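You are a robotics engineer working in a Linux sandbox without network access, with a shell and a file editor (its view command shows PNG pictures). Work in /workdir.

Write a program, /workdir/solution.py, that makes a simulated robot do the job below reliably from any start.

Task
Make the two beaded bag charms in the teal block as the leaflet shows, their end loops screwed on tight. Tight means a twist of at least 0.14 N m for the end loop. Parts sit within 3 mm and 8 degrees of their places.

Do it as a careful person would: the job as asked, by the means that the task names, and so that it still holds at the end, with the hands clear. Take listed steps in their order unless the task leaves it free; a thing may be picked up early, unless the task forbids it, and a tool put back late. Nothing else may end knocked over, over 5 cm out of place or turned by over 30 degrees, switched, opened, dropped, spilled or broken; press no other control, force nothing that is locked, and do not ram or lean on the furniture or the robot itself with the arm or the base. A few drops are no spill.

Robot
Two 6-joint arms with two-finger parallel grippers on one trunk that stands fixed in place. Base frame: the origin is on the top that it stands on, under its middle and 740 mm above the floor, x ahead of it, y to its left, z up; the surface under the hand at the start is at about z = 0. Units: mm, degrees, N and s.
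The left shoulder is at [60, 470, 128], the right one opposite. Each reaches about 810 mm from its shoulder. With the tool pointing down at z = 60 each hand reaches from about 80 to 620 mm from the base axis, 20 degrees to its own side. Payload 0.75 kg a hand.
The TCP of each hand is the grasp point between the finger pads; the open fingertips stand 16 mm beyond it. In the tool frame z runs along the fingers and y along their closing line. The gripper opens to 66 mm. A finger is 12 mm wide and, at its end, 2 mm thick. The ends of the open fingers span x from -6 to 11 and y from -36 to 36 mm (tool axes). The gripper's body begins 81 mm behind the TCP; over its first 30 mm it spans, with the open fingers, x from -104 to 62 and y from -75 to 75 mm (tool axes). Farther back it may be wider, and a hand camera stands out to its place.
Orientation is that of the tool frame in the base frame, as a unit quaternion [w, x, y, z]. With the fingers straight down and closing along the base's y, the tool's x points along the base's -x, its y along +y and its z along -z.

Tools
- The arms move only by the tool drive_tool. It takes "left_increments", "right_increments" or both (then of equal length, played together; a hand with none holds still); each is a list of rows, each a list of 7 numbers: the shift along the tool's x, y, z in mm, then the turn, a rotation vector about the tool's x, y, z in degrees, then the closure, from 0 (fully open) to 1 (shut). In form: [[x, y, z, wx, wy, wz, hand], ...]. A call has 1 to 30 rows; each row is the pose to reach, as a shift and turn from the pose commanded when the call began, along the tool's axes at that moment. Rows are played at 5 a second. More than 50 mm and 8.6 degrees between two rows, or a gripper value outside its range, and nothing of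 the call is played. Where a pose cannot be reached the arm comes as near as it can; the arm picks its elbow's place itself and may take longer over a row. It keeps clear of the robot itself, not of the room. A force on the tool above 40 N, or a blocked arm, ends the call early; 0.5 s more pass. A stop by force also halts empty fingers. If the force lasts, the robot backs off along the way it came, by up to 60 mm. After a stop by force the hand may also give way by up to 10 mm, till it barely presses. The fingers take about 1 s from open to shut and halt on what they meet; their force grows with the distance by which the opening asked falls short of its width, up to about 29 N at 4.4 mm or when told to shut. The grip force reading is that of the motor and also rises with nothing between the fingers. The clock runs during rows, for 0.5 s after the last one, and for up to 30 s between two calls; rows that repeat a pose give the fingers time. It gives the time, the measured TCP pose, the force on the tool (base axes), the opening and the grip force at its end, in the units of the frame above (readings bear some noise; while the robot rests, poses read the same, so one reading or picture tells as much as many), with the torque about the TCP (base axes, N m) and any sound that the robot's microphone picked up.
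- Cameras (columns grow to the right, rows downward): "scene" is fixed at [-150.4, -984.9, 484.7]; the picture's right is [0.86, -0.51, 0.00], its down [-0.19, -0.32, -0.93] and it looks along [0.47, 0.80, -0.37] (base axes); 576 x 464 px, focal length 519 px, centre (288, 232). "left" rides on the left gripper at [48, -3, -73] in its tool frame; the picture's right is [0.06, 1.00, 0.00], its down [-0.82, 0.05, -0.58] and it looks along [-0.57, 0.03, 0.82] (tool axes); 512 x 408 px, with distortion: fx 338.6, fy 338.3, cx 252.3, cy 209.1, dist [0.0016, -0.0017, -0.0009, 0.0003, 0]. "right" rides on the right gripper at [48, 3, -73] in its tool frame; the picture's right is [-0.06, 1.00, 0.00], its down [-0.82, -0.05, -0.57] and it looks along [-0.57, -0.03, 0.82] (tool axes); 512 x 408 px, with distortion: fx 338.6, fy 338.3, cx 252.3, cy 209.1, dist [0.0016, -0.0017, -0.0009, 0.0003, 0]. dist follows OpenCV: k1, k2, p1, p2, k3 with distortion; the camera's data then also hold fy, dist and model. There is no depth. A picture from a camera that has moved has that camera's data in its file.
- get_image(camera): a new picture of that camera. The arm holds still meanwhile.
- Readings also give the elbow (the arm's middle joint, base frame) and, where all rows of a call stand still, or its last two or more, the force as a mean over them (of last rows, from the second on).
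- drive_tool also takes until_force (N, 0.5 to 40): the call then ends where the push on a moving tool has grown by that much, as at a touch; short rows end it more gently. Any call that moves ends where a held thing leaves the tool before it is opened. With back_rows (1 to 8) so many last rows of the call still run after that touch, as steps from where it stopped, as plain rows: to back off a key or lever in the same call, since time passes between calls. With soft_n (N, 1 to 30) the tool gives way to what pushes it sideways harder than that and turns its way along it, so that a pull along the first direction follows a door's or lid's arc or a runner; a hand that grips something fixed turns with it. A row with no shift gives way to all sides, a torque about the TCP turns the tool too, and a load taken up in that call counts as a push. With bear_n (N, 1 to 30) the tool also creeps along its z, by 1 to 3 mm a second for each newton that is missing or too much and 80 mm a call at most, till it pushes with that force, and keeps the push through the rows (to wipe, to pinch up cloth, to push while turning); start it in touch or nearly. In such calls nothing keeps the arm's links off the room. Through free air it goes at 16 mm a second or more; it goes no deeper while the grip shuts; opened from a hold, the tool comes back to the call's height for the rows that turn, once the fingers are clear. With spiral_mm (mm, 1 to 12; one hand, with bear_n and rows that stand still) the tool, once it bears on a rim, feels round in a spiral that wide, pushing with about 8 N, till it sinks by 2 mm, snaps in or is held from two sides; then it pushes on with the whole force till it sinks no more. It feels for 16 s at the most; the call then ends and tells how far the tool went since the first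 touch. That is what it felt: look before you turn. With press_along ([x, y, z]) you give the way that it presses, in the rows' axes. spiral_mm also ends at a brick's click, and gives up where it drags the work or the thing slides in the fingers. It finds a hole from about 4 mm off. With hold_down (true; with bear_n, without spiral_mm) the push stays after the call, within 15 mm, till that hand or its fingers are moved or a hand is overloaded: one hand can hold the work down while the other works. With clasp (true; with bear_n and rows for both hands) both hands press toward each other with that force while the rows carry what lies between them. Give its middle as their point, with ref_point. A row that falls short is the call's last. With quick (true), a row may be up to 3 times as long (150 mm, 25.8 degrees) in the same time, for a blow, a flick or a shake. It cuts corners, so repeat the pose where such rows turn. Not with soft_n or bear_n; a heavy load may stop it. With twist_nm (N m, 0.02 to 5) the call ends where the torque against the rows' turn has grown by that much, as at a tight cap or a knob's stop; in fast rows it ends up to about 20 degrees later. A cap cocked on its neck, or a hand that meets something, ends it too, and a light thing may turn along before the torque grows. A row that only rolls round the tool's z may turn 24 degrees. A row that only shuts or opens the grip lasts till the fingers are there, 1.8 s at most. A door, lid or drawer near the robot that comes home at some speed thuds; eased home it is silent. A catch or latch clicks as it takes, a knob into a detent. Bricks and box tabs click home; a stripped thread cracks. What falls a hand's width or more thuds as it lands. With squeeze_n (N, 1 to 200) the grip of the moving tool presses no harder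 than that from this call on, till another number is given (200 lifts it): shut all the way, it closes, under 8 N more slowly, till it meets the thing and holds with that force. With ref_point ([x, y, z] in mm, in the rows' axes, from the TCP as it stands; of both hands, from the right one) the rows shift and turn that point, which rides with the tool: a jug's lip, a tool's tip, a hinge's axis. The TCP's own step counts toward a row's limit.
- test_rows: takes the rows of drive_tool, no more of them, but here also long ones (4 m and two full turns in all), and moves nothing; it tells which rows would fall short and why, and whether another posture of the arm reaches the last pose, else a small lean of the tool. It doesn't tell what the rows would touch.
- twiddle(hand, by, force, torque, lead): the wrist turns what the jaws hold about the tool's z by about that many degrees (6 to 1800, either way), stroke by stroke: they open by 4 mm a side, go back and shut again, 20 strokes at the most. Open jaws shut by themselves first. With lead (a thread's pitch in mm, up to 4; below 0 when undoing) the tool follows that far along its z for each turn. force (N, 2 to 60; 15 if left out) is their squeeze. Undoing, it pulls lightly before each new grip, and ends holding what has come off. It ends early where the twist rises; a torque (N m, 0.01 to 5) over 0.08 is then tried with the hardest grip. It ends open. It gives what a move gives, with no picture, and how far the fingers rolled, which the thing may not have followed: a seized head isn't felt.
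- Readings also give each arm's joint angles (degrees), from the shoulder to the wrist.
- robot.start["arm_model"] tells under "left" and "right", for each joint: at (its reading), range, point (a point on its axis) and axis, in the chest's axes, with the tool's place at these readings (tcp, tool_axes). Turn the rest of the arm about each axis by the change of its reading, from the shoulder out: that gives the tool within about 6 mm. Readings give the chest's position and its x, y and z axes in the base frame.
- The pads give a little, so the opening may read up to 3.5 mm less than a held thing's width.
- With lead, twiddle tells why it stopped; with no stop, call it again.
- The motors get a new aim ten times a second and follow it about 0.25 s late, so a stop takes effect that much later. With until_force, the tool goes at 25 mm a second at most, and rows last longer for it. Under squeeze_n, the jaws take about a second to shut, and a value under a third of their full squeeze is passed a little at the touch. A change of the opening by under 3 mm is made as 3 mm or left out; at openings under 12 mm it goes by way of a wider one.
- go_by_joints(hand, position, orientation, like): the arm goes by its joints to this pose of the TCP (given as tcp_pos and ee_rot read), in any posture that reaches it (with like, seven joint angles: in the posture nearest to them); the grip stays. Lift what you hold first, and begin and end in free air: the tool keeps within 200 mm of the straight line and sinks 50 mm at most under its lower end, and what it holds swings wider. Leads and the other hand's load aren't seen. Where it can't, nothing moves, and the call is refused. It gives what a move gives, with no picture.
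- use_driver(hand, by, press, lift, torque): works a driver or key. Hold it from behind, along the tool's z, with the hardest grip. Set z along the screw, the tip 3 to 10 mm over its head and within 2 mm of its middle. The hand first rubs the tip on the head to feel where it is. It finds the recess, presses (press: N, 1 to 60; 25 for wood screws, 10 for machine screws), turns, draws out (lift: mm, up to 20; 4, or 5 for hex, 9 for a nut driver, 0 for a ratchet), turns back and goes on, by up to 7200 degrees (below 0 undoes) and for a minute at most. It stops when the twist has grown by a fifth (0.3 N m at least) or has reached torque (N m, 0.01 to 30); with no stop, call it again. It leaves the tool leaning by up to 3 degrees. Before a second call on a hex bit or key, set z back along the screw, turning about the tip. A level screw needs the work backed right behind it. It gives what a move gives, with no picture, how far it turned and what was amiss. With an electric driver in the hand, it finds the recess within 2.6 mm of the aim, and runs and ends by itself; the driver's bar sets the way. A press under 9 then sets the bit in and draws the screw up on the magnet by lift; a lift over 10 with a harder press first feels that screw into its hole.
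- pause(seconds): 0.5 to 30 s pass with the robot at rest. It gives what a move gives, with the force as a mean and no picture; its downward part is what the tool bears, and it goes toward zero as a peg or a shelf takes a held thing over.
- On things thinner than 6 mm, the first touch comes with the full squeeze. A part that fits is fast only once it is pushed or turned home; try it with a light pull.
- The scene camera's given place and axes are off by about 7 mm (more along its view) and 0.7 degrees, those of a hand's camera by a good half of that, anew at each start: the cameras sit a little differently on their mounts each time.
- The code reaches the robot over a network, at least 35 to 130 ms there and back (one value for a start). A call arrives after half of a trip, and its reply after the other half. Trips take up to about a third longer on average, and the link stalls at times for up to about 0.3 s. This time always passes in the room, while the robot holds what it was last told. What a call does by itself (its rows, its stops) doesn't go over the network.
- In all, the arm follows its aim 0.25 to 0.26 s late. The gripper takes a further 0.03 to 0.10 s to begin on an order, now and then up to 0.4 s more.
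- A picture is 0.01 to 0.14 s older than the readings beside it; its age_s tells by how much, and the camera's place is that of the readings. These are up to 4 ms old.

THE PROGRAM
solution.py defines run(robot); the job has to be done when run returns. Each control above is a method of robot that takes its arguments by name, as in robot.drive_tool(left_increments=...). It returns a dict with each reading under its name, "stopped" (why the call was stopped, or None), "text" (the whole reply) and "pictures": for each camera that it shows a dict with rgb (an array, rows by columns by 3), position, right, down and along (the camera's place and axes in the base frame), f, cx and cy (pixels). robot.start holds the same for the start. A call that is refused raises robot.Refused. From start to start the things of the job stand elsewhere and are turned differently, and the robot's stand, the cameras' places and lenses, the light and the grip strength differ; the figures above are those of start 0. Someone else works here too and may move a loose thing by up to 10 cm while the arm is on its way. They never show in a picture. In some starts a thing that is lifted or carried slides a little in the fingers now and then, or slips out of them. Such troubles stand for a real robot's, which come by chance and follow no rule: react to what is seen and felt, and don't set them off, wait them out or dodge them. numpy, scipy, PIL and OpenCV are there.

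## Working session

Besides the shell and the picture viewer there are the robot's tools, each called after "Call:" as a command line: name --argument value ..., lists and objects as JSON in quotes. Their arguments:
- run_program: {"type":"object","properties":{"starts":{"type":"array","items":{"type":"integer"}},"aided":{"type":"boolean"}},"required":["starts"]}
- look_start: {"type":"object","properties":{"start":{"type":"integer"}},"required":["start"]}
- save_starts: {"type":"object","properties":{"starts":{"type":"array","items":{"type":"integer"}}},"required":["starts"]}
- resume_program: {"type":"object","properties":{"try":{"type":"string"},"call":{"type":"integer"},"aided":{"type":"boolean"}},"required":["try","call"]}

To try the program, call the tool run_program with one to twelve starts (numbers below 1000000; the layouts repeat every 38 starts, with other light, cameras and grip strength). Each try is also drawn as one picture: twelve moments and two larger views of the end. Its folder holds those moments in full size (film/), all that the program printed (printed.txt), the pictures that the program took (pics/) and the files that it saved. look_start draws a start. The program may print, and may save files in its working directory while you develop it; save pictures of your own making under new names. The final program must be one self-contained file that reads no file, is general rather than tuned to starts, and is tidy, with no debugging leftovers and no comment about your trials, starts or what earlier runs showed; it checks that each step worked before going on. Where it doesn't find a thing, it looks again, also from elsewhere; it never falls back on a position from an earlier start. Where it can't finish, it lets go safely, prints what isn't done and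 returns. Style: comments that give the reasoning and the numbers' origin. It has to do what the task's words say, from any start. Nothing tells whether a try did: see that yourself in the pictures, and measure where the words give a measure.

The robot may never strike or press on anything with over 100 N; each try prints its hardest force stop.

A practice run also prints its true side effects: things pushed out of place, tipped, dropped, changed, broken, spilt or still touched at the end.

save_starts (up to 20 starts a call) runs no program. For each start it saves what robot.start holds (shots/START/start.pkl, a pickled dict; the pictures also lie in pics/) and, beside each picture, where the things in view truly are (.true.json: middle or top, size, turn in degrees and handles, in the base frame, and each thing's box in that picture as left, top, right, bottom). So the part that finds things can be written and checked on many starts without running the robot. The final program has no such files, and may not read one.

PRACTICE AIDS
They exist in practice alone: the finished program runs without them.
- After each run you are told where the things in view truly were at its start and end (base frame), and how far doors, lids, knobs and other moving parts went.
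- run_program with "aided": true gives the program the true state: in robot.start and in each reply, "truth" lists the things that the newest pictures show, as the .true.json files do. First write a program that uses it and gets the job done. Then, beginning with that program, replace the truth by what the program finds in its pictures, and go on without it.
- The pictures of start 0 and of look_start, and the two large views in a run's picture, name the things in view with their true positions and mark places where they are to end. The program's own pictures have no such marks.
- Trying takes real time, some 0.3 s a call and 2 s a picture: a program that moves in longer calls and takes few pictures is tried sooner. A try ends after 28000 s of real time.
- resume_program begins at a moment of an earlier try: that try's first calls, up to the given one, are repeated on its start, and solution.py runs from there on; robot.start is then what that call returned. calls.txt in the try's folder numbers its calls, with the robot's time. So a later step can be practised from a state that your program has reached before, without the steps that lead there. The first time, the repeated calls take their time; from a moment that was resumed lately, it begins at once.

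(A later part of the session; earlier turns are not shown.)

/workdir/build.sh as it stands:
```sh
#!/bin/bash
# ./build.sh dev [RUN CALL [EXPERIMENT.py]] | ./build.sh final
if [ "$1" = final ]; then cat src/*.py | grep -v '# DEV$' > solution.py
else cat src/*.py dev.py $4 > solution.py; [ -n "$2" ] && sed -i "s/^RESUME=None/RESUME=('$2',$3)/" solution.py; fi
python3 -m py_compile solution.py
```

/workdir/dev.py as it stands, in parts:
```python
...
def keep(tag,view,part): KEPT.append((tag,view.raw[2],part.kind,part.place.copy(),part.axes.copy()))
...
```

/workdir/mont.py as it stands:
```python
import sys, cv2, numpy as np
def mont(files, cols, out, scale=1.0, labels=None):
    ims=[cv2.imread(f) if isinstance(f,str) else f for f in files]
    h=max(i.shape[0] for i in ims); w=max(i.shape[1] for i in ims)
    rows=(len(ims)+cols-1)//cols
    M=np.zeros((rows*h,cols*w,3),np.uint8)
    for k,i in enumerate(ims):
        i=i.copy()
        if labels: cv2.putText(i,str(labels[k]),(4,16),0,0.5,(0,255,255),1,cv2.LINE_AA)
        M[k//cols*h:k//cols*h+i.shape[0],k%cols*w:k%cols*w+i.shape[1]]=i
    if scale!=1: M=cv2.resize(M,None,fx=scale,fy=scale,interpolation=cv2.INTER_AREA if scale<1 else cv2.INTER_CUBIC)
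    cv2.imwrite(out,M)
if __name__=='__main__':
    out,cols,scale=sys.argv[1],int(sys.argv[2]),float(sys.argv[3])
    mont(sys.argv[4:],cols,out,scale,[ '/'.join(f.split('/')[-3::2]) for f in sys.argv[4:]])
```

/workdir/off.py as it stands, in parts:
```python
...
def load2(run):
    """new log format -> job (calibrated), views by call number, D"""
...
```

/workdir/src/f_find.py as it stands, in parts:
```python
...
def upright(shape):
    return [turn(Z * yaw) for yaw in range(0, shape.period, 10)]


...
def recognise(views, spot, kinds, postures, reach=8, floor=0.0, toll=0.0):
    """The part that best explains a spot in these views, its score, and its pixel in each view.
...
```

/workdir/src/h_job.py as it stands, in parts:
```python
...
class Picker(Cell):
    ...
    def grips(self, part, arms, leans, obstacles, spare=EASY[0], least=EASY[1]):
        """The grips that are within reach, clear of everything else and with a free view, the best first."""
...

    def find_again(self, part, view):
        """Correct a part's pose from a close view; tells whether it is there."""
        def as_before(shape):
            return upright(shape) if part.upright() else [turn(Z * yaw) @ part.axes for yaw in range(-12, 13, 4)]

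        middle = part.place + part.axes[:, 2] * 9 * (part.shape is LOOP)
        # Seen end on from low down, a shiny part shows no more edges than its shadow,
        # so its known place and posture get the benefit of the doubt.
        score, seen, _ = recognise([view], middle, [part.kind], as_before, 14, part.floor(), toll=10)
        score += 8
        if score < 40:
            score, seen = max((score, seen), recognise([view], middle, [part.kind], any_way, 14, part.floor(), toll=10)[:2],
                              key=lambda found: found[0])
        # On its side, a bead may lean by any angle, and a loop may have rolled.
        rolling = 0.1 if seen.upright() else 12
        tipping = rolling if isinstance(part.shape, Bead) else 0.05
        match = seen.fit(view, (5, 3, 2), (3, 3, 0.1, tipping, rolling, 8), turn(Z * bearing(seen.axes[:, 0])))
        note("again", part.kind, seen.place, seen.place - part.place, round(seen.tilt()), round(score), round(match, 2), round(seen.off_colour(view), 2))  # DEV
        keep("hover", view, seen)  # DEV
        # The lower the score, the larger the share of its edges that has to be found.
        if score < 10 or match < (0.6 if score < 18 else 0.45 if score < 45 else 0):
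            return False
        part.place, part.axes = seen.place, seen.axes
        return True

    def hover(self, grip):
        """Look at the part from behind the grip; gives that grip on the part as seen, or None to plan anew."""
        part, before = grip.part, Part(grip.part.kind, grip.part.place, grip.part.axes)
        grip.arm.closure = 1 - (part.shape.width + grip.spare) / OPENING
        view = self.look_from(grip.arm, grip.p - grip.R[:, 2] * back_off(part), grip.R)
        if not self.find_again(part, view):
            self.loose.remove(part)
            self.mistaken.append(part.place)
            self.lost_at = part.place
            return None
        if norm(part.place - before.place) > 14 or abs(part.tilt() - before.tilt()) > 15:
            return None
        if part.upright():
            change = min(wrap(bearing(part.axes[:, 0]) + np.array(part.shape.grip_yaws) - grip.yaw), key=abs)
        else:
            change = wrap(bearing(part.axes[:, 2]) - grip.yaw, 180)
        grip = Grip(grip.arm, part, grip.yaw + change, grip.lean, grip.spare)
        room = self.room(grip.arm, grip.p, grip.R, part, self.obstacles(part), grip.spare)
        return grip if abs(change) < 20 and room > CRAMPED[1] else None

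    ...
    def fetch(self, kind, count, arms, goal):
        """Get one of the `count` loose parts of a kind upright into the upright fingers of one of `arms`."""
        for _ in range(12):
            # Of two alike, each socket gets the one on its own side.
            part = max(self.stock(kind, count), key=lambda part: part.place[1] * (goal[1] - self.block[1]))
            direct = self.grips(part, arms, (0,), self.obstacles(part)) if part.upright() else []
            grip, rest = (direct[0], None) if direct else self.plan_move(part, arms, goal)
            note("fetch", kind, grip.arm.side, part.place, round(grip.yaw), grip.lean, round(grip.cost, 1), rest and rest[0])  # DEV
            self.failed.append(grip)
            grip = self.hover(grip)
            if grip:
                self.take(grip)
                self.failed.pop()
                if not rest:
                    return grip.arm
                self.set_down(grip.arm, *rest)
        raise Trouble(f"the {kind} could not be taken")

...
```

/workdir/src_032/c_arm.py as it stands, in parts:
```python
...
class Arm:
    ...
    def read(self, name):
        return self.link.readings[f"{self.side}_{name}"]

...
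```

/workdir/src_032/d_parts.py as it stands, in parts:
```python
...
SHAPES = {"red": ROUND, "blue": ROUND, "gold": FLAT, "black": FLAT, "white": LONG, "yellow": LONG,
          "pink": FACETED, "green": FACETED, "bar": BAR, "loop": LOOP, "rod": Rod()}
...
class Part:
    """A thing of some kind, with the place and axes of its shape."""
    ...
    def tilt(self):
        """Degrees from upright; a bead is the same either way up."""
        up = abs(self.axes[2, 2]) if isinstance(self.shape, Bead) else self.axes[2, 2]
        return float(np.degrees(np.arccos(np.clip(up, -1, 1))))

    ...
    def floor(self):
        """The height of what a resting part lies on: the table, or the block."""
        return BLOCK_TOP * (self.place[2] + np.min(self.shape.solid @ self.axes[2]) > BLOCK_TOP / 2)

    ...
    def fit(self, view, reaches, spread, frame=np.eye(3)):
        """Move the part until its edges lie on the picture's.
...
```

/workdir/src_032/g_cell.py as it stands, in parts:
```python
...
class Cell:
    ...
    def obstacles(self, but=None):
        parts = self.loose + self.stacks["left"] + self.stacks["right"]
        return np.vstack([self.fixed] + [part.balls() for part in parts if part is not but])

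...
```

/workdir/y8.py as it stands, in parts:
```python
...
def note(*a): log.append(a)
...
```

View /workdir/tmp/k.png

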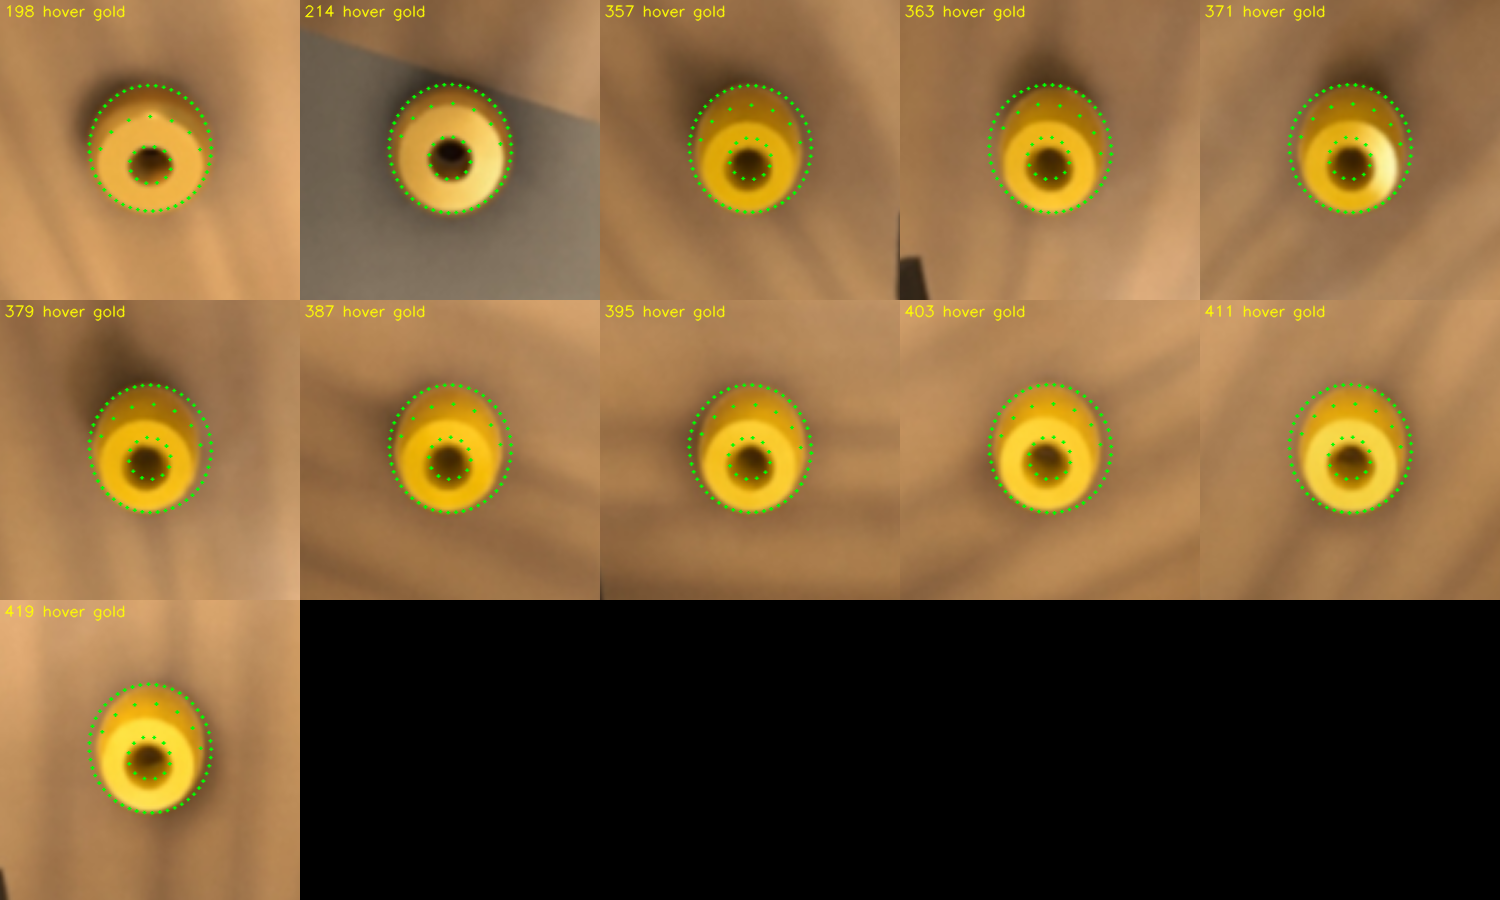

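```bash
cd /workdir; cat src/f_find.py src/g_cell.py
```

```text
# ------------------------------------------------------------ finding things

# A plan of all the table that the arms reach: rows run along x, columns along y.
PLAN_STEP, PLAN_ORIGIN, PLAN_HEIGHT = 2.0, np.array([-100.0, -680.0]), 8.0
PLAN = np.stack([*(np.indices((420, 680)) * PLAN_STEP + PLAN_ORIGIN[:, None, None]),
                 np.full((420, 680), PLAN_HEIGHT)], axis=-1).astype(np.float32)
FAINT = 0.022               # change of colour per mm, as a share of the brightness, that half counts as an edge


def blur(image, sigma):
    return cv2.GaussianBlur(image, (0, 0), sigma)


def edge_field(rgb, step):
    """Strength (0 to 1) of the edge at each pixel, and its direction as a doubled angle."""
    level = np.log(rgb + 25)
    gx, gy = (cv2.Sobel(level, -1, *order, scale=1 / (8 * step)) for order in ((1, 0), (0, 1)))
    xx, yy, xy = (gx * gx).mean(2), (gy * gy).mean(2), (gx * gy).mean(2)
    return np.dstack([xx + yy, xx - yy, 2 * xy]) / (xx + yy + FAINT ** 2)[..., None]


class Plan:
    """For each spot of the table, how much it looks like paper and like a small thing in the views so far."""

    def __init__(self, views=()):
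        self.views = []
        self.votes, self.weights = np.zeros((2, 2) + PLAN.shape[:2])
        for view in views:
            self.add(view)

    def add(self, view):
        self.views.append(view)
        pixels, distance = view.project(PLAN), np.linalg.norm(PLAN - view.place, axis=2)
        shown = view.shows(pixels) & (distance < min(2 * view.place[2], 650))
        rgb = sample(view.rgb, pixels)
        r, g, b = np.moveaxis(rgb + 1, -1, 0)
        # Wood is tan. The mats are grey and 0.9 to 1.2 times as bright, paper 1.2 to 1.9 times.
        # Other colours are things or print, and have no vote.
        wood = shown & (np.abs(b / r - 0.56) < 0.12) & (np.abs(g / r - 0.8) < 0.1)
        brightness = g / (np.median(g[wood]) if wood.any() else 140)
        grey = (np.abs(b / r - 0.92) < 0.16) & (brightness > 0.75)
        paper = grey * np.clip((brightness - 1.12) / 0.25, 0, 1)
        # A small thing has edges in all directions; grain or a mat's rim has them in one.
        field = blur(edge_field(rgb, PLAN_STEP) * shown[..., None], 7 / PLAN_STEP)
        weight = ndimage.binary_erosion(shown, iterations=4) * (300 / distance) ** 2
        weights = np.array([weight * (wood | grey), weight])
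        self.votes += weights * [paper, field[..., 0] - np.hypot(field[..., 1], field[..., 2])]
        self.weights += weights

    def paper(self):
        return blur(self.votes[0], 2) / (blur(self.weights[0], 2) + 1e-3) > 0.45

    def spots(self):
        """Places that look like a small thing, the likeliest first. Parts reach 0.4 to 0.7."""
        likeness = blur(self.votes[1] / (self.weights[1] + 1e-3), 3)
        tops = (likeness > 0.28) & (likeness == ndimage.maximum_filter(likeness, 11))
        return PLAN[tops][np.argsort(-likeness[tops])].astype(float)


BOARD_HEIGHT, BOARD_DEPTH, BOARD_SLOPE = 265.0, 193.0, 0.5      # the leaflet's and the card's stands lean 27 degrees


def find_boards(paper):
    """Balls that fill the stands whose lower edges bound the paper toward the robot."""
    mask = ndimage.binary_opening(ndimage.binary_closing(paper, np.ones((15, 15))), iterations=5)
    found = [np.zeros((0, 4))]
    edges = []  # DEV
    for contour in cv2.findContours(mask.astype(np.uint8), cv2.RETR_EXTERNAL, cv2.CHAIN_APPROX_NONE)[0]:
        corners = cv2.approxPolyDP(contour, 4, True)[:, 0, ::-1] * PLAN_STEP + PLAN_ORIGIN
        for a, b in zip(corners, np.roll(corners, -1, axis=0)):
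            a, b = at_height(a, 0), at_height(b, 0)
            back = unit(np.cross(Z, b - a))
            if norm(b - a) > 70 and back[0] > 0.68 and cv2.contourArea(contour) > 1500:
                edges.append((a, b))  # DEV
                front = np.linspace(a, b, int(norm(b - a) / 18) + 2)
                for z in np.arange(10, BOARD_HEIGHT, 18):
                    found += [balls(front + Z * z + back * depth, 14)
                              for depth in np.arange(BOARD_SLOPE * z + 13, BOARD_DEPTH - z / 6, 36)]
    find_boards.edges = edges  # DEV
    return np.vstack(found)


class Patch:
    """The edges round a spot in one view, enlarged to a fixed scale, for trying shapes on them."""
    HALF = 140

    def __init__(self, view, spot, scale=1.25):
        self.view, self.middle, self.scale, self.zoom = view, view.project(spot), scale, scale / view.scale(spot)
        pixels = (np.indices((2 * self.HALF,) * 2).T - self.HALF) / self.zoom + self.middle
        rgb = sample(blur(view.rgb, 0.5 / self.zoom) if self.zoom < 0.8 else view.rgb, pixels)
        field = edge_field(rgb, 0.8)
        # An edge point scores up to 0.7 on an edge of its own direction and loses 0.3 without one.
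        field[..., 0] = -0.3
        self.field = blur(field * view.shows(pixels)[..., None], 0.7).astype(np.float32).reshape(-1, 3)

    def match(self, part, reach, toll=0.0):
        """The best score of the part's edges within `reach` mm, and the pixel of its place there.

        A level shift by the whole reach costs `toll` points.
        """
        points, outward = part.edges(self.view)
        pixels = self.view.project(part.place + points)
        nx, ny = unit(self.view.project(part.place + points + 0.2 * outward) - pixels).T
        at = np.round((pixels - self.middle) * self.zoom).astype(int)
        spacing = np.sort(np.linalg.norm(pixels[:, None] - pixels, axis=2), axis=1)[:, 1:3].mean(1)
        lengths = spacing * self.zoom / self.scale * (np.abs(at).max(1) < self.HALF - reach * self.scale - 1)
        steps = int(reach * self.scale)
        shifts = np.indices((2 * steps + 1,) * 2).reshape(2, -1).T - steps
        index = ((at + self.HALF) @ [1, 2 * self.HALF] + (shifts @ [1, 2 * self.HALF])[:, None]) % len(self.field)
        pattern = np.column_stack([np.ones_like(nx), nx * nx - ny * ny, 2 * nx * ny]) * lengths[:, None]
        scores = self.field[index].reshape(len(shifts), -1) @ pattern.ravel()
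        level = self.view.project(part.place + np.array([X, Y])) - self.view.project(part.place)
        scores -= toll * np.sum((shifts / self.zoom @ np.linalg.inv(level) / reach) ** 2, 1)
        return scores.max(), self.view.project(part.place) + shifts[scores.argmax()] / self.zoom


def upright(shape):
    return [turn(Z * yaw) for yaw in range(0, shape.period, 10)]


def toppled(shape):
    if isinstance(shape, Bead):
        return [lying(yaw, tilt) for tilt, full in ((30, 360), (60, 360), (90, 180)) for yaw in range(0, full, 20)]
    return [lying(yaw) for yaw in range(0, 360, 4 if shape is BAR else 12)]


def laid_out(shape):
    return toppled(shape) if shape is LOOP else upright(shape)


def any_way(shape):
    return upright(shape) + toppled(shape)


def recognise(views, spot, kinds, postures, reach=8, floor=0.0, toll=0.0):
    """The part that best explains a spot in these views, its score, and its pixel in each view.

    The score is roughly 0.6 for each mm of matching edge: 25 to 80 for a part, under 12 for clutter.
    """
    patches, best = [Patch(view, spot) for view in views], (-np.inf, None, None)
    for shape in {SHAPES[kind] for kind in kinds}:
        alike = [kind for kind in kinds if SHAPES[kind] is shape]
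        # A lying loop's middle is halfway between its barrel and its ring.
        trials = [Part.resting(alike[0], spot - axes[:, 2] * 9 * (shape is LOOP), axes, floor)
                  for axes in postures(shape)]
        matches = [[patch.match(trial, reach, toll) for patch in patches] for trial in trials]
        scores = [np.mean([m[0] for m in row]) - 2 * (postures is any_way and not trial.upright())
                  for row, trial in zip(matches, trials)]
        trial, pixels = trials[np.argmax(scores)], [m[1] for m in matches[np.argmax(scores)]]
        places = [view.on_level(pixel, trial.place[2]) for view, pixel in zip(views, pixels)]
        for kind in alike:
            off = np.median([Part(kind, place, trial.axes).off_colour(view) for view, place in zip(views, places)])
            score = max(scores) - 70 * max(off - 0.2, 0)
            if score > best[0]:
                best = score, Part(kind, np.median(places, axis=0), trial.axes), pixels
    return best


# ------------------------------------------------- getting about and looking

LOOKOUT = 310.0             # a height at which the fingers pass over the stands
TABLE = np.array([[x, y, PLAN_HEIGHT] for x in range(-60, 660, 25) for y in range(-600, 601, 25)])
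ON_BLOCK = np.array([[x, y, BLOCK_TOP + PLAN_HEIGHT] for x in (-23, 0, 23) for y in range(-63, 64, 21)])


class GiveUp(Exception):
    """The job cannot go on."""


class Cell:
    """The two arms and what is known of their surroundings."""

    def __init__(self, robot):
        self.link = Link(robot)
        self.arms = [Arm(self.link, side) for side in SHOULDER]
        self.active = None                          # the arm that is not parked
        self.block, self.fixed = None, np.vstack([robot_balls(), wall_ball(None)])
        self.loose, self.stacks = [], {name: [] for name in SOCKET_Y}
        self.views = []                             # those that the calibration rests on
        self.mistaken = []                          # places where a close look showed no part

    def obstacles(self, but=None):
        parts = self.loose + self.stacks["left"] + self.stacks["right"]
        return np.vstack([self.fixed] + [part.balls() for part in parts if part is not but])

    def travel(self, arm, p, R, hold=1):
        """Go to a pose by the lowest route that keeps well clear, with the other arm parked."""
        if self.active not in (None, arm):
            self.park(self.active)
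        self.active = arm
        obstacles, width = self.obstacles(), max(arm.read("width"), OPENING * (1 - arm.closure))
        start, goal = arm.joints() + arm.offsets, inverse(arm.side, p, R)

        def lifted(q, height):
            place, axes = forward(arm.side, q)[:2]
            if place[2] > height - 10:
                return q
            return np.clip(inverse(arm.side, at_height(place, height), axes), LOWEST, HIGHEST)

        def room(q):
            place, axes = forward(arm.side, q)[:2]
            least = min(clearance(arm.side, q, width, obstacles), place[2] + TIP_Z * axes[2, 2] - abs(axes[2, 1]) * width / 2)
            if arm.held is not None:
                load = arm.held.carried(place, axes).balls()
                least = min(least, np.min(np.minimum(load[:, 2], gaps(obstacles, load[:, :3])) - load[:, 3]))
            return least

        def risk(route):
            # A degree of a joint moves the hand's farthest corner by about these mm.
            steps = [q for a, b in zip(route, route[1:])
                     for q in np.linspace(a, b, int(np.abs(b - a) @ [8, 8, 6, 3, 3, 2] / 20) + 1, endpoint=False)]
            return sum(max(35 - room(q), 0) ** 3 for q in steps)

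        routes = [[start, lifted(start, height), lifted(goal, height), goal] for height in (0, 110, 170, 240, LOOKOUT)]
        route = routes[np.argmin([risk(route) + 3000 * i for i, route in enumerate(routes)])]
        for before, q in zip(route, route[1:]):
            if q is not before:
                arm.glide(q - arm.offsets, hold=hold if q is goal else 0)

    def park(self, arm):
        side = np.sign(SHOULDER[arm.side][1])
        self.travel(arm, np.array([250, side * 430, LOOKOUT]), facing(-side * 15), hold=0)
        self.active = None

    def look_from(self, arm, p, R):
        self.travel(arm, p, R, hold=2)
        return arm.look()

    def lookouts(self, arm):
        """High poses of an arm, each with its joint angles and the table spots that it shows."""
        found, side = [], np.sign(SHOULDER[arm.side][1])
        tall = np.vstack([robot_balls(), wall_ball(self.block)])
        for x, y, yaw in itertools.product((130, 220, 310, 400, 490), (20, 140, 260, 380, 500), range(0, 360, 45)):
            p, R = np.array([x, side * y, LOOKOUT]), facing(yaw, 8)
            q = inverse(arm.side, p, R)
            if slack(q) > 3 and norm((p - SHOULDER[arm.side])[:2]) > 190 and clearance(arm.side, q, OPENING, tall) > 45:
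                camera = p + R @ arm.mount[0], R @ arm.mount[1]
                distance = np.linalg.norm(TABLE - camera[0], axis=1)
                shown = arm.lens.shows(arm.lens.project(TABLE, camera), 22) & (distance < 600)
                found.append((arm, p, R, q, shown * np.minimum(450 / distance, 1)))
        return found

    def scan(self, arms, interest):
        """Views from the lookouts that show the most of what is still of interest, one by one."""
        options = [option for arm in arms for option in self.lookouts(arm)]
        while options:
            effort = [np.abs(q - arm.joints()).max() + 200 * (arm is not self.active) for arm, _, _, q, _ in options]
            gains = np.array([option[4] for option in options]) @ interest
            arm, p, R, _, shown = options.pop(np.argmax(gains / (600 + np.array(effort))))
            arm.closure = 0.0
            interest *= 1 - 0.7 * shown
            with contextlib.suppress(Trouble):      # a lookout that cannot be reached is left out
                yield self.look_from(arm, p, R)

    def aim_camera(self, arm, target, R, distance, row):
        """The TCP place at which the target shows at this distance, on this row of the picture."""
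        ray = unit(np.array([0, (row - arm.lens.centre[1]) / arm.lens.focal[1], 1]))
        return target - R @ (arm.mount[0] + arm.mount[1] @ ray * distance)

    def recalibrate(self, marks=()):
        """Calibrate, find the block afresh in every view that can show it, and calibrate again."""
        self.block = calibrate(self.arms, self.views, self.block, marks)
        for view in self.views:
            view.sighting = None
            if view.scale(at_height(self.block, BLOCK_TOP)) > 0.55:
                sight_block(view, self.block, (14, 8, 4, 2, 2))
        self.block = calibrate(self.arms, self.views, self.block, marks)
        note("calibration", self.block, sum(bool(v.sighting) for v in self.views), len(marks), np.abs(calibrate.fit.fun).max())  # DEV

    def survey(self):
        """Find the block, calibrate both arms on it, and find the stands."""
        for arm in self.arms:
            p, R = arm.pose()
            arm.line(at_height(p, LOOKOUT), R, hold=0)
            self.park(arm)
            arm.anchor()
        interest = np.exp(-np.linalg.norm((TABLE[:, :2] - [270, -40]) / [350, 480], axis=1) ** 4)
        guesses = []
        for arm in self.arms:
            own = interest * np.clip(0.6 + TABLE[:, 1] * np.sign(SHOULDER[arm.side][1]) / 400, 0.1, 1)
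            views = []
            for view in self.scan([arm], own):
                views.append(view)
                guess = rough_block(view)
                if guess is not None:
                    sight_block(view, guess, (20, 12, 8, 4, 2, 2))
                    guesses += [guess] * bool(view.sighting)
                if len(views) >= 5:
                    if any(view.sighting for view in views):
                        break
                    middle = np.median(guesses, axis=0)[:2] if guesses else [270, -40]
                    own += np.exp(-np.linalg.norm((TABLE[:, :2] - middle) / (90 if guesses else 200), axis=1) ** 2)
                if len(views) == 20:
                    raise GiveUp("the teal block was not found")
            arm.fingertips = see_fingertips(views)
            self.views += views
        self.block = np.median(guesses, axis=0)
        self.recalibrate()
        self.note_fixed(Plan(self.views))
        for arm in self.arms[::-1]:
            self.study_block(arm)
            arm.fingertips = see_fingertips([view for view in self.views if view.arm is arm])
        self.recalibrate()

    def note_fixed(self, plan):
        self.fixed = np.vstack([robot_balls(), wall_ball(self.block), block_balls(self.block), find_boards(plan.paper())])

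    def study_block(self, arm):
        """Four close views of the block with the wrist turned and bent in different ways."""
        middle, side = at_height(self.block, BLOCK_TOP), np.sign(SHOULDER[arm.side][1])
        outward, taken = bearing(middle - SHOULDER[arm.side]), 0
        for yaw, lean, distance in ((-90, 0, 225), (-40, 25, 240), (0, 0, 215), (60, 0, 230), (-45, 5, 220),
                                    (30, 25, 240), (-15, 15, 290), (0, 35, 260), (20, 10, 260)):
            R = facing(outward + side * yaw, lean)
            p = self.aim_camera(arm, middle, R, distance, 125)
            q = inverse(arm.side, p, R)
            if taken < 4 and slack(q) > 0 and clearance(arm.side, q, OPENING, self.fixed) > 30:
                # Until the parts are known, the fingers stay above the height of a standing bar.
                self.views.append(self.look_from(arm, at_height(p, max(p[2], 145)), R))
                taken += 1

    def identify(self, views, spots, wanted, postures, least, toll):
        """Move the wanted kinds that show at these spots in `least` views to the loose parts; gives their marks.

        Each spot's score is lessened by its toll.
        """
        found, marks = [], []
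        for spot, cost in zip(spots, toll):
            floor = spot[2] - PLAN_HEIGHT
            best = [v for v in views if v.scale(spot) > 0.5 and v.shows(v.project(spot), 16 * v.scale(spot))]
            if cost < 24 and len(best) >= least and gaps(above(self.obstacles(), floor), [spot])[0] > 6:
                best = sorted(best, key=lambda view: -view.scale(spot))[:8]
                score, part, _ = recognise(best[:5], spot, set(wanted), postures, 12 if floor else 8, floor)
                found.append((score - cost - 5 * sum(norm(part.place - p) < 12 for p in self.mistaken), part, best))
        for score, part, best in sorted(found, key=lambda entry: -entry[0]):
            if score > 16 and part.kind in wanted and gaps(above(self.obstacles(), part.floor()), [part.place])[0] > 2:
                note("found", part.kind, part.place, round(part.tilt()), round(score), len(best))  # DEV
                wanted.remove(part.kind)
                self.loose.append(part)
                matches = [(view, *Patch(view, part.place).match(part, 6)) for view in best]
                marks.append((part, [(view, pixel) for view, own, pixel in matches if own > 0.5 * score]))
        return marks

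    def search(self, wanted, near, radius, fallen, views=()):
        """Look round `near`, then ever farther, until all the wanted kinds are among the loose parts.

        Parts that have fallen may lie in any way, and on the block too.
        """
        plan, marks = Plan(views), []
        distance = np.linalg.norm((TABLE - near)[:, :2], axis=1)
        interest = (np.exp(-(distance / radius) ** 4) + 0.03 * np.exp(-distance / 300)) * (gaps(self.fixed, TABLE) > 8)
        for view in views:
            interest *= 1 - 0.7 * view.shows(view.project(TABLE), 22) * (np.linalg.norm(TABLE - view.place, axis=1) < 600)
        scan = self.scan(self.arms, interest)
        for count in range(17):
            if count:
                plan.add(next(scan))
            if not fallen:
                self.note_fixed(plan)
            if count % 2 == 0 and plan.views:
                spots = plan.spots()
                beyond = np.linalg.norm((spots - near)[:, :2], axis=1) - radius - 25 * count * fallen
                marks += self.identify(plan.views, spots, wanted, any_way if fallen else laid_out,
                                       2 if count < 8 else 1, 0.2 * np.maximum(beyond, 0))
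            if wanted and fallen and count in (4, 12):
                self.identify(plan.views, block_points(self.block, ON_BLOCK), wanted, any_way, 2, np.zeros(len(ON_BLOCK)))
            if not wanted:
                break
        return plan.views, marks

    def take_stock(self, kinds):
        """Find all the parts, and refine the calibration with them, over the whole table."""
        wanted = list(kinds)
        self.views, marks = self.search(wanted, at_height(self.block, 0), 430, False, self.views)
        self.recalibrate([(part.place[2], rays) for part, rays in marks if len(rays) > 1])
        self.note_fixed(Plan(self.views))
        for part, rays in marks:
            if rays:
                part.place = np.mean([view.on_level(pixel, part.place[2]) for view, pixel in rays], axis=0)
```

```bash
cd /workdir; cat src/d_parts.py; cat z7.py; cat off.py
```

```text
# --------------------------------------------------------------- the parts

def revolve(profile, count=48):
    """Points on a solid of revolution, from (radius, height) pairs."""
    angles = np.linspace(0, 2 * np.pi, count, endpoint=False)
    return np.array([[r * np.cos(a), r * np.sin(a), z] for r, z in profile for a in angles])


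def balls(centres, radius):
    """Obstacles are rows of balls: x, y, z and radius."""
    centres = np.reshape(centres, (-1, 3))
    return np.column_stack([centres, np.broadcast_to(radius, len(centres))])


def ring_of(count):
    angles = np.linspace(0, 2 * np.pi, count, endpoint=False)
    return np.column_stack([np.cos(angles), np.sin(angles), 0 * angles])


def rim(solid, eye, count):
    """Outline of a convex solid seen from `eye`: points on it and outward directions."""
    sight = unit(solid.mean(0) - eye)
    across = unit(np.cross(sight, np.eye(3)[np.argmin(np.abs(sight))]))
    plane = np.array([across, np.cross(sight, across)])
    depth = (solid - eye) @ sight
    flat = (solid - eye) @ plane.T / depth[:, None]
    hull = cv2.convexHull((1000 * flat).astype(np.float32), returnPoints=False).ravel()
    hull = np.append(hull, hull[0])
    run = np.r_[0, np.cumsum(np.linalg.norm(np.diff(flat[hull], axis=0), axis=1))]

    def along(values, shift):
        at = (np.arange(count) + shift) / count * run[-1] % run[-1]
        return np.column_stack([np.interp(at, run, column) for column in values[hull].T])

    outward = unit(along(flat, 0.4) - along(flat, -0.4))[:, ::-1] * [1, -1]
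    return along(solid, 0), outward @ plane


def behind(points, eye, centres, radius):
    """Which points are hidden from `eye` by balls about the centres."""
    rays = unit(points - eye)
    along = rays @ (centres - eye).T
    aside = np.sum((centres - eye) ** 2, 1) - along ** 2
    between = (along > 0) & (along < np.linalg.norm(points - eye, axis=1)[:, None] - 1)
    return np.any(between & (aside < radius ** 2), axis=1)


def near_arc(eye, count):
    """Level directions within 70 degrees of the way to the eye."""
    return np.array([heading(bearing(eye) + angle) for angle in np.linspace(-70, 70, count)])


class Bead:
    """A bead; its own z runs along the hole, from its middle."""
    HOLE = 3.4                  # the radius at its countersunk mouth
    period, grip_yaws, grip = 1, range(0, 360, 15), np.array([PAD_X, 0, 11.5])
    balls = balls([0, 0, 0], 11)

    def __init__(self, profile):
        self.width, self.height, self.face = 2 * profile[0][0], 2 * profile[-1][1], profile[-1][0]
        self.solid = revolve(profile + [(r, -z) for r, z in profile])

    def edges(self, eye):
        points, outward = rim(self.solid, eye, 48)
        if abs(eye[2]) < 0.35 * norm(eye):
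            return points, outward
        hole, arc, face = ring_of(12), near_arc(eye, 7), Z * np.sign(eye[2]) * self.height / 2
        return np.vstack([points, face + hole * self.HOLE, face + arc * self.face]), np.vstack([outward, -hole, arc])


class Bar:
    """A charm bar; its own z runs up the rod, from the middle of the foot, a cube with chamfers."""
    width, height = 20.0, 20.0
    ROD, TIP = 2.0, 89.0
    # The fingers take the top 8 mm of the foot, so that they stay above the block when it is seated.
    period, grip_yaws, grip = 90, range(0, 360, 90), np.array([PAD_X, 0, TIP_Z + 2])
    balls = np.vstack([balls([0, 0, 0], 14), balls(np.linspace(Z * 16, Z * 87, 10), 3)])
    solid = np.array(list(itertools.product((-10, 10), repeat=3)), float)
    end = revolve([(ROD, TIP - 6), (ROD, TIP - 0.8), (ROD - 0.7, TIP)], 24)

    def rod_edges(self, eye, heights):
        side = unit(np.cross(Z, eye))
        outward = np.repeat([side, -side], len(heights), axis=0)
        end, end_outward = rim(self.end, eye, 20)
        top = end[:, 2] > self.TIP - 2
        return (np.vstack([outward * self.ROD + np.tile(heights, 2)[:, None] * Z, end[top]]),
                np.vstack([outward, end_outward[top]]))

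    def edges(self, eye):
        lines = []                                      # each from a point to a point, and its outward side
        for face in (X, Y, -X, -Y):
            across = np.cross(Z, face)
            if eye[2] > 10:
                lines.append((9.3 * (face - across) + 10 * Z, 9.3 * (face + across) + 10 * Z, face + Z))
            if eye @ face > 20:
                corners = [10.1 * (face + side * across) + 8.9 * up * Z for side, up in ((-1, -1), (1, -1), (1, 1), (-1, 1))]
                lines += zip(corners, np.roll(corners, -1, axis=0), face + np.array([-Z, across, Z, -across]))
        points, outward = self.rod_edges(eye, np.arange(14, self.TIP - 2, 6.0))
        for a, b, side in lines:
            normal = unit(np.cross(b - a, a - eye))
            points = np.vstack([points, np.linspace(a, b, 8)[1:-1]])
            outward = np.vstack([outward, np.tile(normal * np.sign(normal @ side), (6, 1))])
        return points, outward


class Rod(Bar):
    """The end of a standing bar, above any beads: a dull thread 10 mm long, whose flat top may glare."""

    def edges(self, eye):
        points, outward = self.rod_edges(eye, np.arange(self.TIP - 16, self.TIP - 2, 1.5))
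        top, arc = ring_of(10), near_arc(eye, 4)
        return (np.vstack([points, top * (self.ROD - 0.8) + Z * self.TIP, arc * self.ROD + Z * (self.TIP - 10)]),
                np.vstack([outward, top, arc]))


class Loop:
    """An end loop; its own z runs from the middle of the barrel to the ring, which lies in x-z."""
    width, height = 16.0, 12.0
    # The barrel sits firmest in the fingers 22.5 degrees off the ring's plane.
    period, grip_yaws, grip = 180, (22.5, -22.5, 157.5, -157.5), np.array([PAD_X, 0, 11.5])
    balls = balls([[0, 0, 0], [0, 0, 16.5]], 10)
    RING_Z, RING, WIRE, CREASE, HOLE = 16.5, 7.4, 1.7, 6.0, 2.8
    solid = revolve([(7.6, -6), (8, -5.5), (8, 6), (3.5, 9)])
    circle = ring_of(32)[:, [0, 2, 1]]

    def edges(self, eye):
        points, outward = rim(self.solid, eye, 36)
        # From above, the crease between the barrel and its cone shows; from below, the lower rim and the hole.
        level = self.CREASE if eye[2] > 0 else -self.height / 2
        arc = ring_of(24)[ring_of(24) @ eye > 12]
        points = np.vstack([points, arc * self.width / 2 + Z * level])
        outward = np.vstack([outward, unit(np.cross(np.cross(Z, arc), arc * self.width / 2 + Z * level - eye))])
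        if eye[2] < -0.35 * norm(eye):
            points = np.vstack([points, ring_of(10) * self.HOLE + Z * level])
            outward = np.vstack([outward, -ring_of(10)])
        wire = Z * self.RING_Z + self.circle * self.RING
        normal = unit(np.cross(np.cross(Y, self.circle), wire - eye))
        free = wire[:, 2] > 11
        points = np.vstack([points, (wire + normal * self.WIRE)[free], (wire - normal * self.WIRE)[free]])
        outward = np.vstack([outward, normal[free], -normal[free]])
        shown = ~(behind(points, eye, wire, self.WIRE - 0.15) | behind(points, eye, np.array([[0, 0, 0.0]]), 7.0))
        return points[shown], outward[shown]


# Half profiles (radius, height above the middle), measured in close pictures.
ROUND = Bead([(10.8, 0), (10.45, 3), (9.2, 5.5), (7.75, 7.5), (6.65, 9)])
FLAT = Bead([(10.15, 0), (9.9, 2), (9.4, 3.5), (8.5, 4.5)])
LONG = Bead([(8.5, 0), (8.35, 4), (7.8, 7.5), (6.95, 10)])
FACETED = Bead([(10.6, 0), (10.6, 2.7), (6.7, 7.5)])
BAR, LOOP = Bar(), Loop()
SHAPES = {"red": ROUND, "blue": ROUND, "gold": FLAT, "black": FLAT, "white": LONG, "yellow": LONG,
          "pink": FACETED, "green": FACETED, "bar": BAR, "loop": LOOP, "rod": Rod()}


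# Their colours as the hand cameras show them: medians over many views and lights.
COLOURS = {"red": (190, 35, 35), "blue": (44, 76, 172), "gold": (195, 152, 70), "black": (50, 46, 42),
           "white": (185, 170, 152), "yellow": (185, 145, 25), "pink": (225, 110, 152), "green": (45, 140, 80),
           "bar": (150, 142, 132), "loop": (155, 148, 138)}
PALE = ("white", "bar", "loop")


def lying(yaw, tilt=90):
    """Axes of a part whose own z is tipped toward `yaw`, with its own x level."""
    return turn(Z * (yaw + 90)) @ turn(X * tilt)


class Part:
    """A thing of some kind, with the place and axes of its shape."""

    def __init__(self, kind, place, axes):
        self.kind, self.shape = kind, SHAPES[kind]
        self.place, self.axes = np.array(place, float), axes

    @classmethod
    def resting(cls, kind, spot, axes, floor=0.0):
        return cls(kind, at_height(spot, floor - np.min(SHAPES[kind].solid @ axes[2])), axes)

    def settled(self):
        """The part as it rests on the table when it is let go just above it: upright or on its side."""
        axis = self.axes[:, 2]
        level = Z * np.sign(axis[2]) if self.tilt() < 35 else unit(at_height(axis, 0))
        return Part.resting(self.kind, self.place, swing(axis, level) @ self.axes)

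    def carried(self, p, R):
        """A part that is given in the axes of a tool with this pose, in the base frame."""
        return Part(self.kind, p + R @ self.place, R @ self.axes)

    def relative(self, p, R):
        return Part(self.kind, R.T @ (self.place - p), R.T @ self.axes)

    def tilt(self):
        """Degrees from upright; a bead is the same either way up."""
        up = abs(self.axes[2, 2]) if isinstance(self.shape, Bead) else self.axes[2, 2]
        return float(np.degrees(np.arccos(np.clip(up, -1, 1))))

    def upright(self):
        return self.tilt() < 12

    def floor(self):
        """The height of what a resting part lies on: the table, or the block."""
        return BLOCK_TOP * (self.place[2] + np.min(self.shape.solid @ self.axes[2]) > BLOCK_TOP / 2)

    def balls(self):
        return balls(self.place + self.shape.balls[:, :3] @ self.axes.T, self.shape.balls[:, 3])

    def edges(self, view):
        points, outward = self.shape.edges((view.place - self.place) @ self.axes)
        return points @ self.axes.T, outward @ self.axes.T

    def off_colour(self, view):
        """How far the part's colour in the view is from its kind's.

        Glare may whiten all but a quarter of a part; a pale one has to be pale nearly all over.
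        """
        outline = rim(self.shape.solid, (view.place - self.place) @ self.axes, 16)[0] @ self.axes.T
        pixels = view.project(self.place + outline * np.array([0.55, 0.7, 0.82])[:, None, None])
        ratios = np.log((sample(view.rgb, pixels)[view.shows(pixels)] + 15) / (np.array(COLOURS[self.kind]) + 15))
        if not len(ratios):
            return 0.0
        brightness = ratios.mean(1, keepdims=True)
        return np.percentile(np.linalg.norm(ratios - 0.8 * brightness, axis=1), 65 if self.kind in PALE else 25)

    def fit(self, view, reaches, spread, frame=np.eye(3)):
        """Move the part until its edges lie on the picture's.

        `spread` tells how far it may shift (mm) and turn (degrees) along the axes
        of `frame`. Gives the share of the edges that found their match.
        """
        place, axes, x = self.place, self.axes, np.zeros(6)
        for reach in reaches:
            self.place, self.axes = place + frame @ x[:3], turn(frame @ x[3:]) @ axes
            points, outward = self.edges(view)
            pixels = view.project(self.place + points)
            normals = unit(view.project(self.place + points + 0.2 * outward) - pixels)
            seen = view.shows(pixels, 1)
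            offsets = np.arange(-reach - 1.5, reach + 1.6, 0.5)
            colours = view.profiles(pixels, normals, offsets)
            step = np.linalg.norm(colours[:, 4:] - colours[:, :-4], axis=2) / (colours[:, 2:-2].mean(2) + 40)
            shift, strength = peak(step * np.exp(-0.25 * (offsets[2:-2] / reach) ** 2), offsets[2:-2])
            good = seen & (strength > 0.06)
            if good.sum() < 8:
                return 0.0
            edges, own = (pixels + shift[:, None] * normals)[good], points[good] @ self.axes

            def residuals(x):
                moved = place + frame @ x[:3] + own @ (turn(frame @ x[3:]) @ axes).T
                return np.sum((view.project(moved) - edges) * normals[good], 1)

            x, _ = robust_fit(residuals, x, lambda x: x / np.array(spread), max(0.5, reach / 5), rounds=3)
        self.place, self.axes = place + frame @ x[:3], turn(frame @ x[3:]) @ axes
        return float(np.sum(np.abs(residuals(x)) < 1.0) / max(seen.sum(), 0.5 * len(seen)))
from off import *
import off,re
ims=[];Ls=[]
off.keep=lambda tag,v,seen: ims.append(crop(v,seen,30,250))
for f in sorted(glob.glob('runs/0[23][0-9]_start*/notes.txt')):
    if int(f[5:8])<25: continue
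    L=open(f).read().split('\n'); run=f.split('/')[1]; job=None
    for i,l in enumerate(L):
        m=re.match(r'\d+ \d+ fetch loop (\w+) \[(.*?)\] (-?\d+) (-?\d+)',l)
        if m and int(m[4])>=45 and ' again ' in L[i+1]:
            if job is None: job,V,D=load2(run)
            c=int(L[i+1].split()[0]); p=np.array(m[2].split(),float)
            part=Part('loop',p,lying(int(m[3])+180)); print(run,L[i+1][:95]); print(' '*11,end=''); job.find_again(part,V[c]); Ls.append(f'{run} {c}')
mont(ims,6,'tmp/k.png',labels=Ls)
import glob,pickle,time,json,sys
for f in sorted(glob.glob('/workdir/src/[a-y]*.py')): exec(open(f).read())
np.set_printoptions(precision=2,suppress=True,linewidth=170)
from mont import mont
def load(run,start=0):
    D=pickle.load(open(f'runs/{run}/log.pkl','rb'))
    class Rb: pass
    Rb.start=D.get('start') or pickle.load(open(f'shots/{start}/start.pkl','rb'))
    link=Link(Rb); arms={s:Arm(link,s) for s in('left','right')}
    for a,(o,m) in zip(arms.values(),D['cal']): a.offsets,a.mount=o,m
    V=[]
    for i,(n,k,r) in enumerate(D['log']):
        if 'left_tcp_pos' in r: link.readings=r
        if n=='get_image' and k['camera']!='scene':
            a=arms[k['camera']]; v=View(r['pictures'][a.side],a.joints()); a.locate(v); v.side=a.side; v.arm=a; v.width=a.read('width'); v.mask_fingers(); v.r=link.readings; v.truth=r.get('truth'); v.i=i; v.poses={s:b.pose() for s,b in arms.items()}; V.append(v)
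    return D,arms,V
def bgr(v): return np.clip(v.rgb[...,::-1],0,255).astype(np.uint8).copy()
def ortho(v,o,a,b,ra,rb,k,grid=20,gamma=1):
    g=np.meshgrid(np.arange(*ra,1/k),np.arange(*rb,1/k)); P=o+g[0][...,None]*a+g[1][...,None]*b
    im=(255*(np.clip(sample(v.rgb,v.project(P))[...,::-1],0,255)/255)**gamma).astype(np.uint8).copy()
    for t in range(ra[0],ra[1],grid): x=int((t-ra[0])*k); cv2.line(im,(x,0),(x,12 if grid<10 else 9999),(0,255,0),1); cv2.putText(im,str(t),(x+2,22),0,0.4,(0,0,255))
    for t in range(rb[0],rb[1],grid): y=int((t-rb[0])*k); cv2.line(im,(0,y),(12 if grid<10 else 9999,y),(0,255,0),1); cv2.putText(im,str(t),(14,y+4),0,0.4,(0,0,255))
    return im
def crop(v,part,half=22,size=300,draw=True):
    c=v.project(part.place); k=size/2/(half*v.scale(part.place))
    M=np.array([[k,0,size/2-k*c[0]],[0,k,size/2-k*c[1]]]); im=cv2.warpAffine(bgr(v),M,(size,size),flags=cv2.INTER_CUBIC)
    if draw:
        for u in (v.project(part.place+part.edges(v)[0])-c)*k+size/2: cv2.circle(im,(int(u[0]*4),int(u[1]*4)),5,(0,255,0) if part.kind!='green' else (0,0,255),-1,cv2.LINE_AA,2)
    return im
def loadcal(s):
    D,arms,V=load(f'015_start{s}'); A=list(arms.values()); E,b,T=pickle.load(open('tmp/cal15.pkl','rb'))[s]
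    for a,e in zip(A,E): a.correct(e); a.fingertips=see_fingertips([v for v in V if v.arm is a])
    for v in V: v.arm.locate(v); v.mask_fingers()
    return A,V,b,T
def load2(run):
    """new log format -> job (calibrated), views by call number, D"""
    D=pickle.load(open(f'runs/{run}/log.pkl','rb'))
    class Rb: pass
    Rb.start=D['start']; job=Job(Rb); job.block=D['block']
    for a,e in zip(job.arms,D['errors']): a.correct(e); a.lens.mask_fingers()
    V={}
    for d in D['views']:
        pic=dict(d['picture']); pic['rgb']=cv2.imdecode(pic['rgb'],1)
        a=job.arms[d['side']=='right']; v=View(pic,d['q']); v.arm=a; v.width=d['width']; a.locate(v); v.mask_fingers(); v.truth=d['truth']; v.call=d['call']; V[d['call']]=v
    return job,V,D
def note(*a): print(*a)
def keep(*a): pass
```

```bash
cd /workdir; cat > z8.py <<'E'
from off import *
BEADS=[k for k,s in SHAPES.items() if isinstance(s,Bead)]
rows=[]
for f in sorted(glob.glob('runs/0[23][0-9]_start*/log.pkl')):
    if int(f[5:8])<29: continue
    run=f.split('/')[1]; job,V,D=load2(run)
    for t,c,kind,p,A in D['kept']:
        if t=='hover' and kind in BEADS:
            part=Part(kind,p,A); v=V[c]
            post=upright if part.upright() else any_way
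            S={k:recognise([v],p,[k],post,14,part.floor(),toll=10) for k in BEADS}
            riv=max((k for k in BEADS if k!=kind),key=lambda k:S[k][0])
            m=[S[k][1].fit(v,(5,3,2),(3,3,0.1,0.1,0.1,8)) for k in (kind,riv)]
            rows.append((S[riv][0]-S[kind][0],run,c,kind,round(part.tilt()),round(S[kind][0]),round(m[0],2),riv,round(S[riv][0]),round(m[1],2)))
rows.sort(reverse=True); print(len(rows))
for r in rows[:28]: print('%.0f'%r[0],*r[1:])
E
time python3 z8.py
```

```text
380
59 029_start14 88 red 90 -73 0.0 white -14 0.0
50 031_start26 123 green 60 -64 0.0 gold -13 0.0
46 033_start103 357 gold 0 13 0.54 yellow 59 0.93
45 029_start13 106 green 90 -56 0.0 gold -11 0.0
45 033_start103 387 gold 0 16 0.54 yellow 61 0.97
44 029_start18 97 red 90 -55 0.0 gold -11 0.0
44 033_start103 379 gold 0 13 0.6 yellow 58 0.93
42 033_start35 113 green 82 -51 0.21 white -9 0.23
36 029_start16 121 green 60 -54 0.0 white -18 0.0
34 033_start103 363 gold 0 26 0.46 yellow 60 0.93
25 029_start17 299 gold 60 -44 0.0 white -19 0.0
25 033_start103 395 gold 0 38 0.48 yellow 62 0.97
23 033_start103 403 gold 0 41 0.54 yellow 64 1.0
18 029_start16 313 yellow 0 28 0.76 gold 47 0.27
18 033_start103 371 gold 0 36 0.48 yellow 53 0.9
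17 033_start36 258 pink 90 -35 0.0 black -18 0.0
16 031_start28 308 pink 84 -18 0.31 white -2 0.25
15 033_start103 419 gold 0 49 0.51 yellow 64 0.97
13 030_start24 234 gold 0 43 0.73 white 56 0.54
11 033_start37 190 black 87 -18 0.19 gold -7 0.19
11 033_start103 411 gold 0 53 0.55 yellow 64 0.99
10 032_start33 147 black 75 -13 0.15 white -3 0.21
9 029_start15 179 white 60 -20 0.0 gold -11 0.0
-6 032_start30 355 yellow 0 60 0.93 gold 54 0.61
-9 029_start15 313 yellow 0 57 0.87 gold 48 0.42
-11 032_start31 119 red 0 70 1.0 pink 59 0.88
-14 030_start21 328 yellow 0 62 0.96 gold 48 0.6
-15 030_start19 345 yellow 0 60 0.9 gold 46 0.55
real	1m2.849s
user	1m4.934s
sys	0m1.575s
```

```bash
cd /workdir; python3 - <<'E'
p='src/h_job.py'
s=open(p).read()
s=s.replace('''        keep("hover", view, seen)  # DEV
''','''        keep("hover", view, seen)  # DEV
        if match < 0.7 and isinstance(part.shape, Bead) and self.is_other_bead(part, view):
            return False
''')
s=s.replace('''    def find_again(self, part, view):
''','''    def is_other_bead(self, part, view):
        """Whether a close view shows another kind of bead in this one's place; that one is then noted.

        From afar the long yellow bead, for one, may pass for a flat gold one.
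        """
        kinds = [kind for kind, shape in SHAPES.items() if isinstance(shape, Bead)]
        score, seen, _ = recognise([view], part.place, kinds, upright, 14, part.floor(), toll=10)
        if seen.kind == part.kind or score < 35 or seen.fit(view, (5, 3, 2), (3, 3, 0.1, 0.1, 0.1, 8)) < 0.85:
            return False
        note("RELABEL", part.kind, seen.kind, seen.place, round(score))  # DEV
        # What was taken for that kind so far is in doubt now.
        self.loose = [other for other in self.loose if other.kind != seen.kind] + [seen]
        return True

    def forget(self, part):
        """Strike off a part that is not where or what it seemed, so that it is sought anew."""
        self.loose.remove(part)
        self.mistaken.append(part.place)
        self.lost_at = part.place

    def find_again(self, part, view):
''')
s=s.replace('''            self.loose.remove(part)
            self.mistaken.append(part.place)
            self.lost_at = part.place
            return None
''','''            self.forget(part)
            return None
''')
s=s.replace('''            direct = self.grips(part, arms, (0,), self.obstacles(part)) if part.upright() else []
''','''            if sum(grip.part is part for grip in self.failed) >= 3:
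                self.forget(part)
                continue
            direct = self.grips(part, arms, (0,), self.obstacles(part)) if part.upright() else []
''')
open(p,'w').write(s)
E
grep -n "PUT" runs/033_start103/notes.txt | tail -3; ./build.sh dev 033_start103 355 && echo ok
```

```text
143:316 500 == PUT black left
162:355 546 == PUT gold right
214:    STATES[CALLS[0]]=state(self); note('== PUT',self.next_part(name).kind,name); _put(self,name)
ok
```

Call:
resume_program --try "033_start103" --call 354 --aided true

```text
start 103: the program ran to its end; ended at 1187 s after 400 calls; force stops 0; side effects: none; picture: runs/034_start103/film.png
truly, at the start (base frame, mm): charm bar middle [499.0, 64.0, 49.0], turned -139.0 degrees; round bead middle [327.0, 63.0, 9.0], turned 134.0 degrees; flat bead middle [471.0, -48.0, 5.0], turned -80.0 degrees; long bead middle [258.0, -62.0, 10.0], turned 88.0 degrees; flat bead middle [406.0, -304.0, 5.0], turned -74.0 degrees; faceted bead middle [414.0, 27.0, 8.0], turned -115.0 degrees; charm bar middle [358.0, -217.0, 49.0], turned -83.0 degrees; faceted bead middle [102.0, -236.0, 8.0], turned 59.0 degrees; flat bead middle [505.0, 17.0, 5.0], turned -164.0 degrees; round bead middle [322.0, 252.0, 9.0], turned -57.0 degrees; flat bead middle [532.0, -344.0, 5.0], turned 28.0 degrees; long bead middle [160.0, -255.0, 10.0], turned -68.0 degrees; end loop middle [165.0, 170.0, 8.0], turned 67.0 degrees; end loop middle [431.0, -171.0, 8.0], turned 126.0 degrees; leaflet middle [659.0, -83.0, 133.0], turned -88.0 degrees
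truly, at the end (base frame, mm): charm bar middle [360.0, -48.0, 63.0], turned -3.0 degrees; flat bead middle [360.0, -48.0, 56.0], turned 16.0 degrees; faceted bead middle [360.0, -48.0, 97.0], turned 164.0 degrees; charm bar middle [360.0, -132.0, 63.0], turned -92.0 degrees; flat bead middle [360.0, -132.0, 80.0], turned -55.0 degrees; end loop middle [359.0, -48.0, 121.0], turned -177.0 degrees; end loop middle [361.0, -132.0, 121.0], turned 8.0 degrees; bead pattern card middle [573.0, -528.0, 133.0], turned -98.0 degrees
done 755
troubles: []
```

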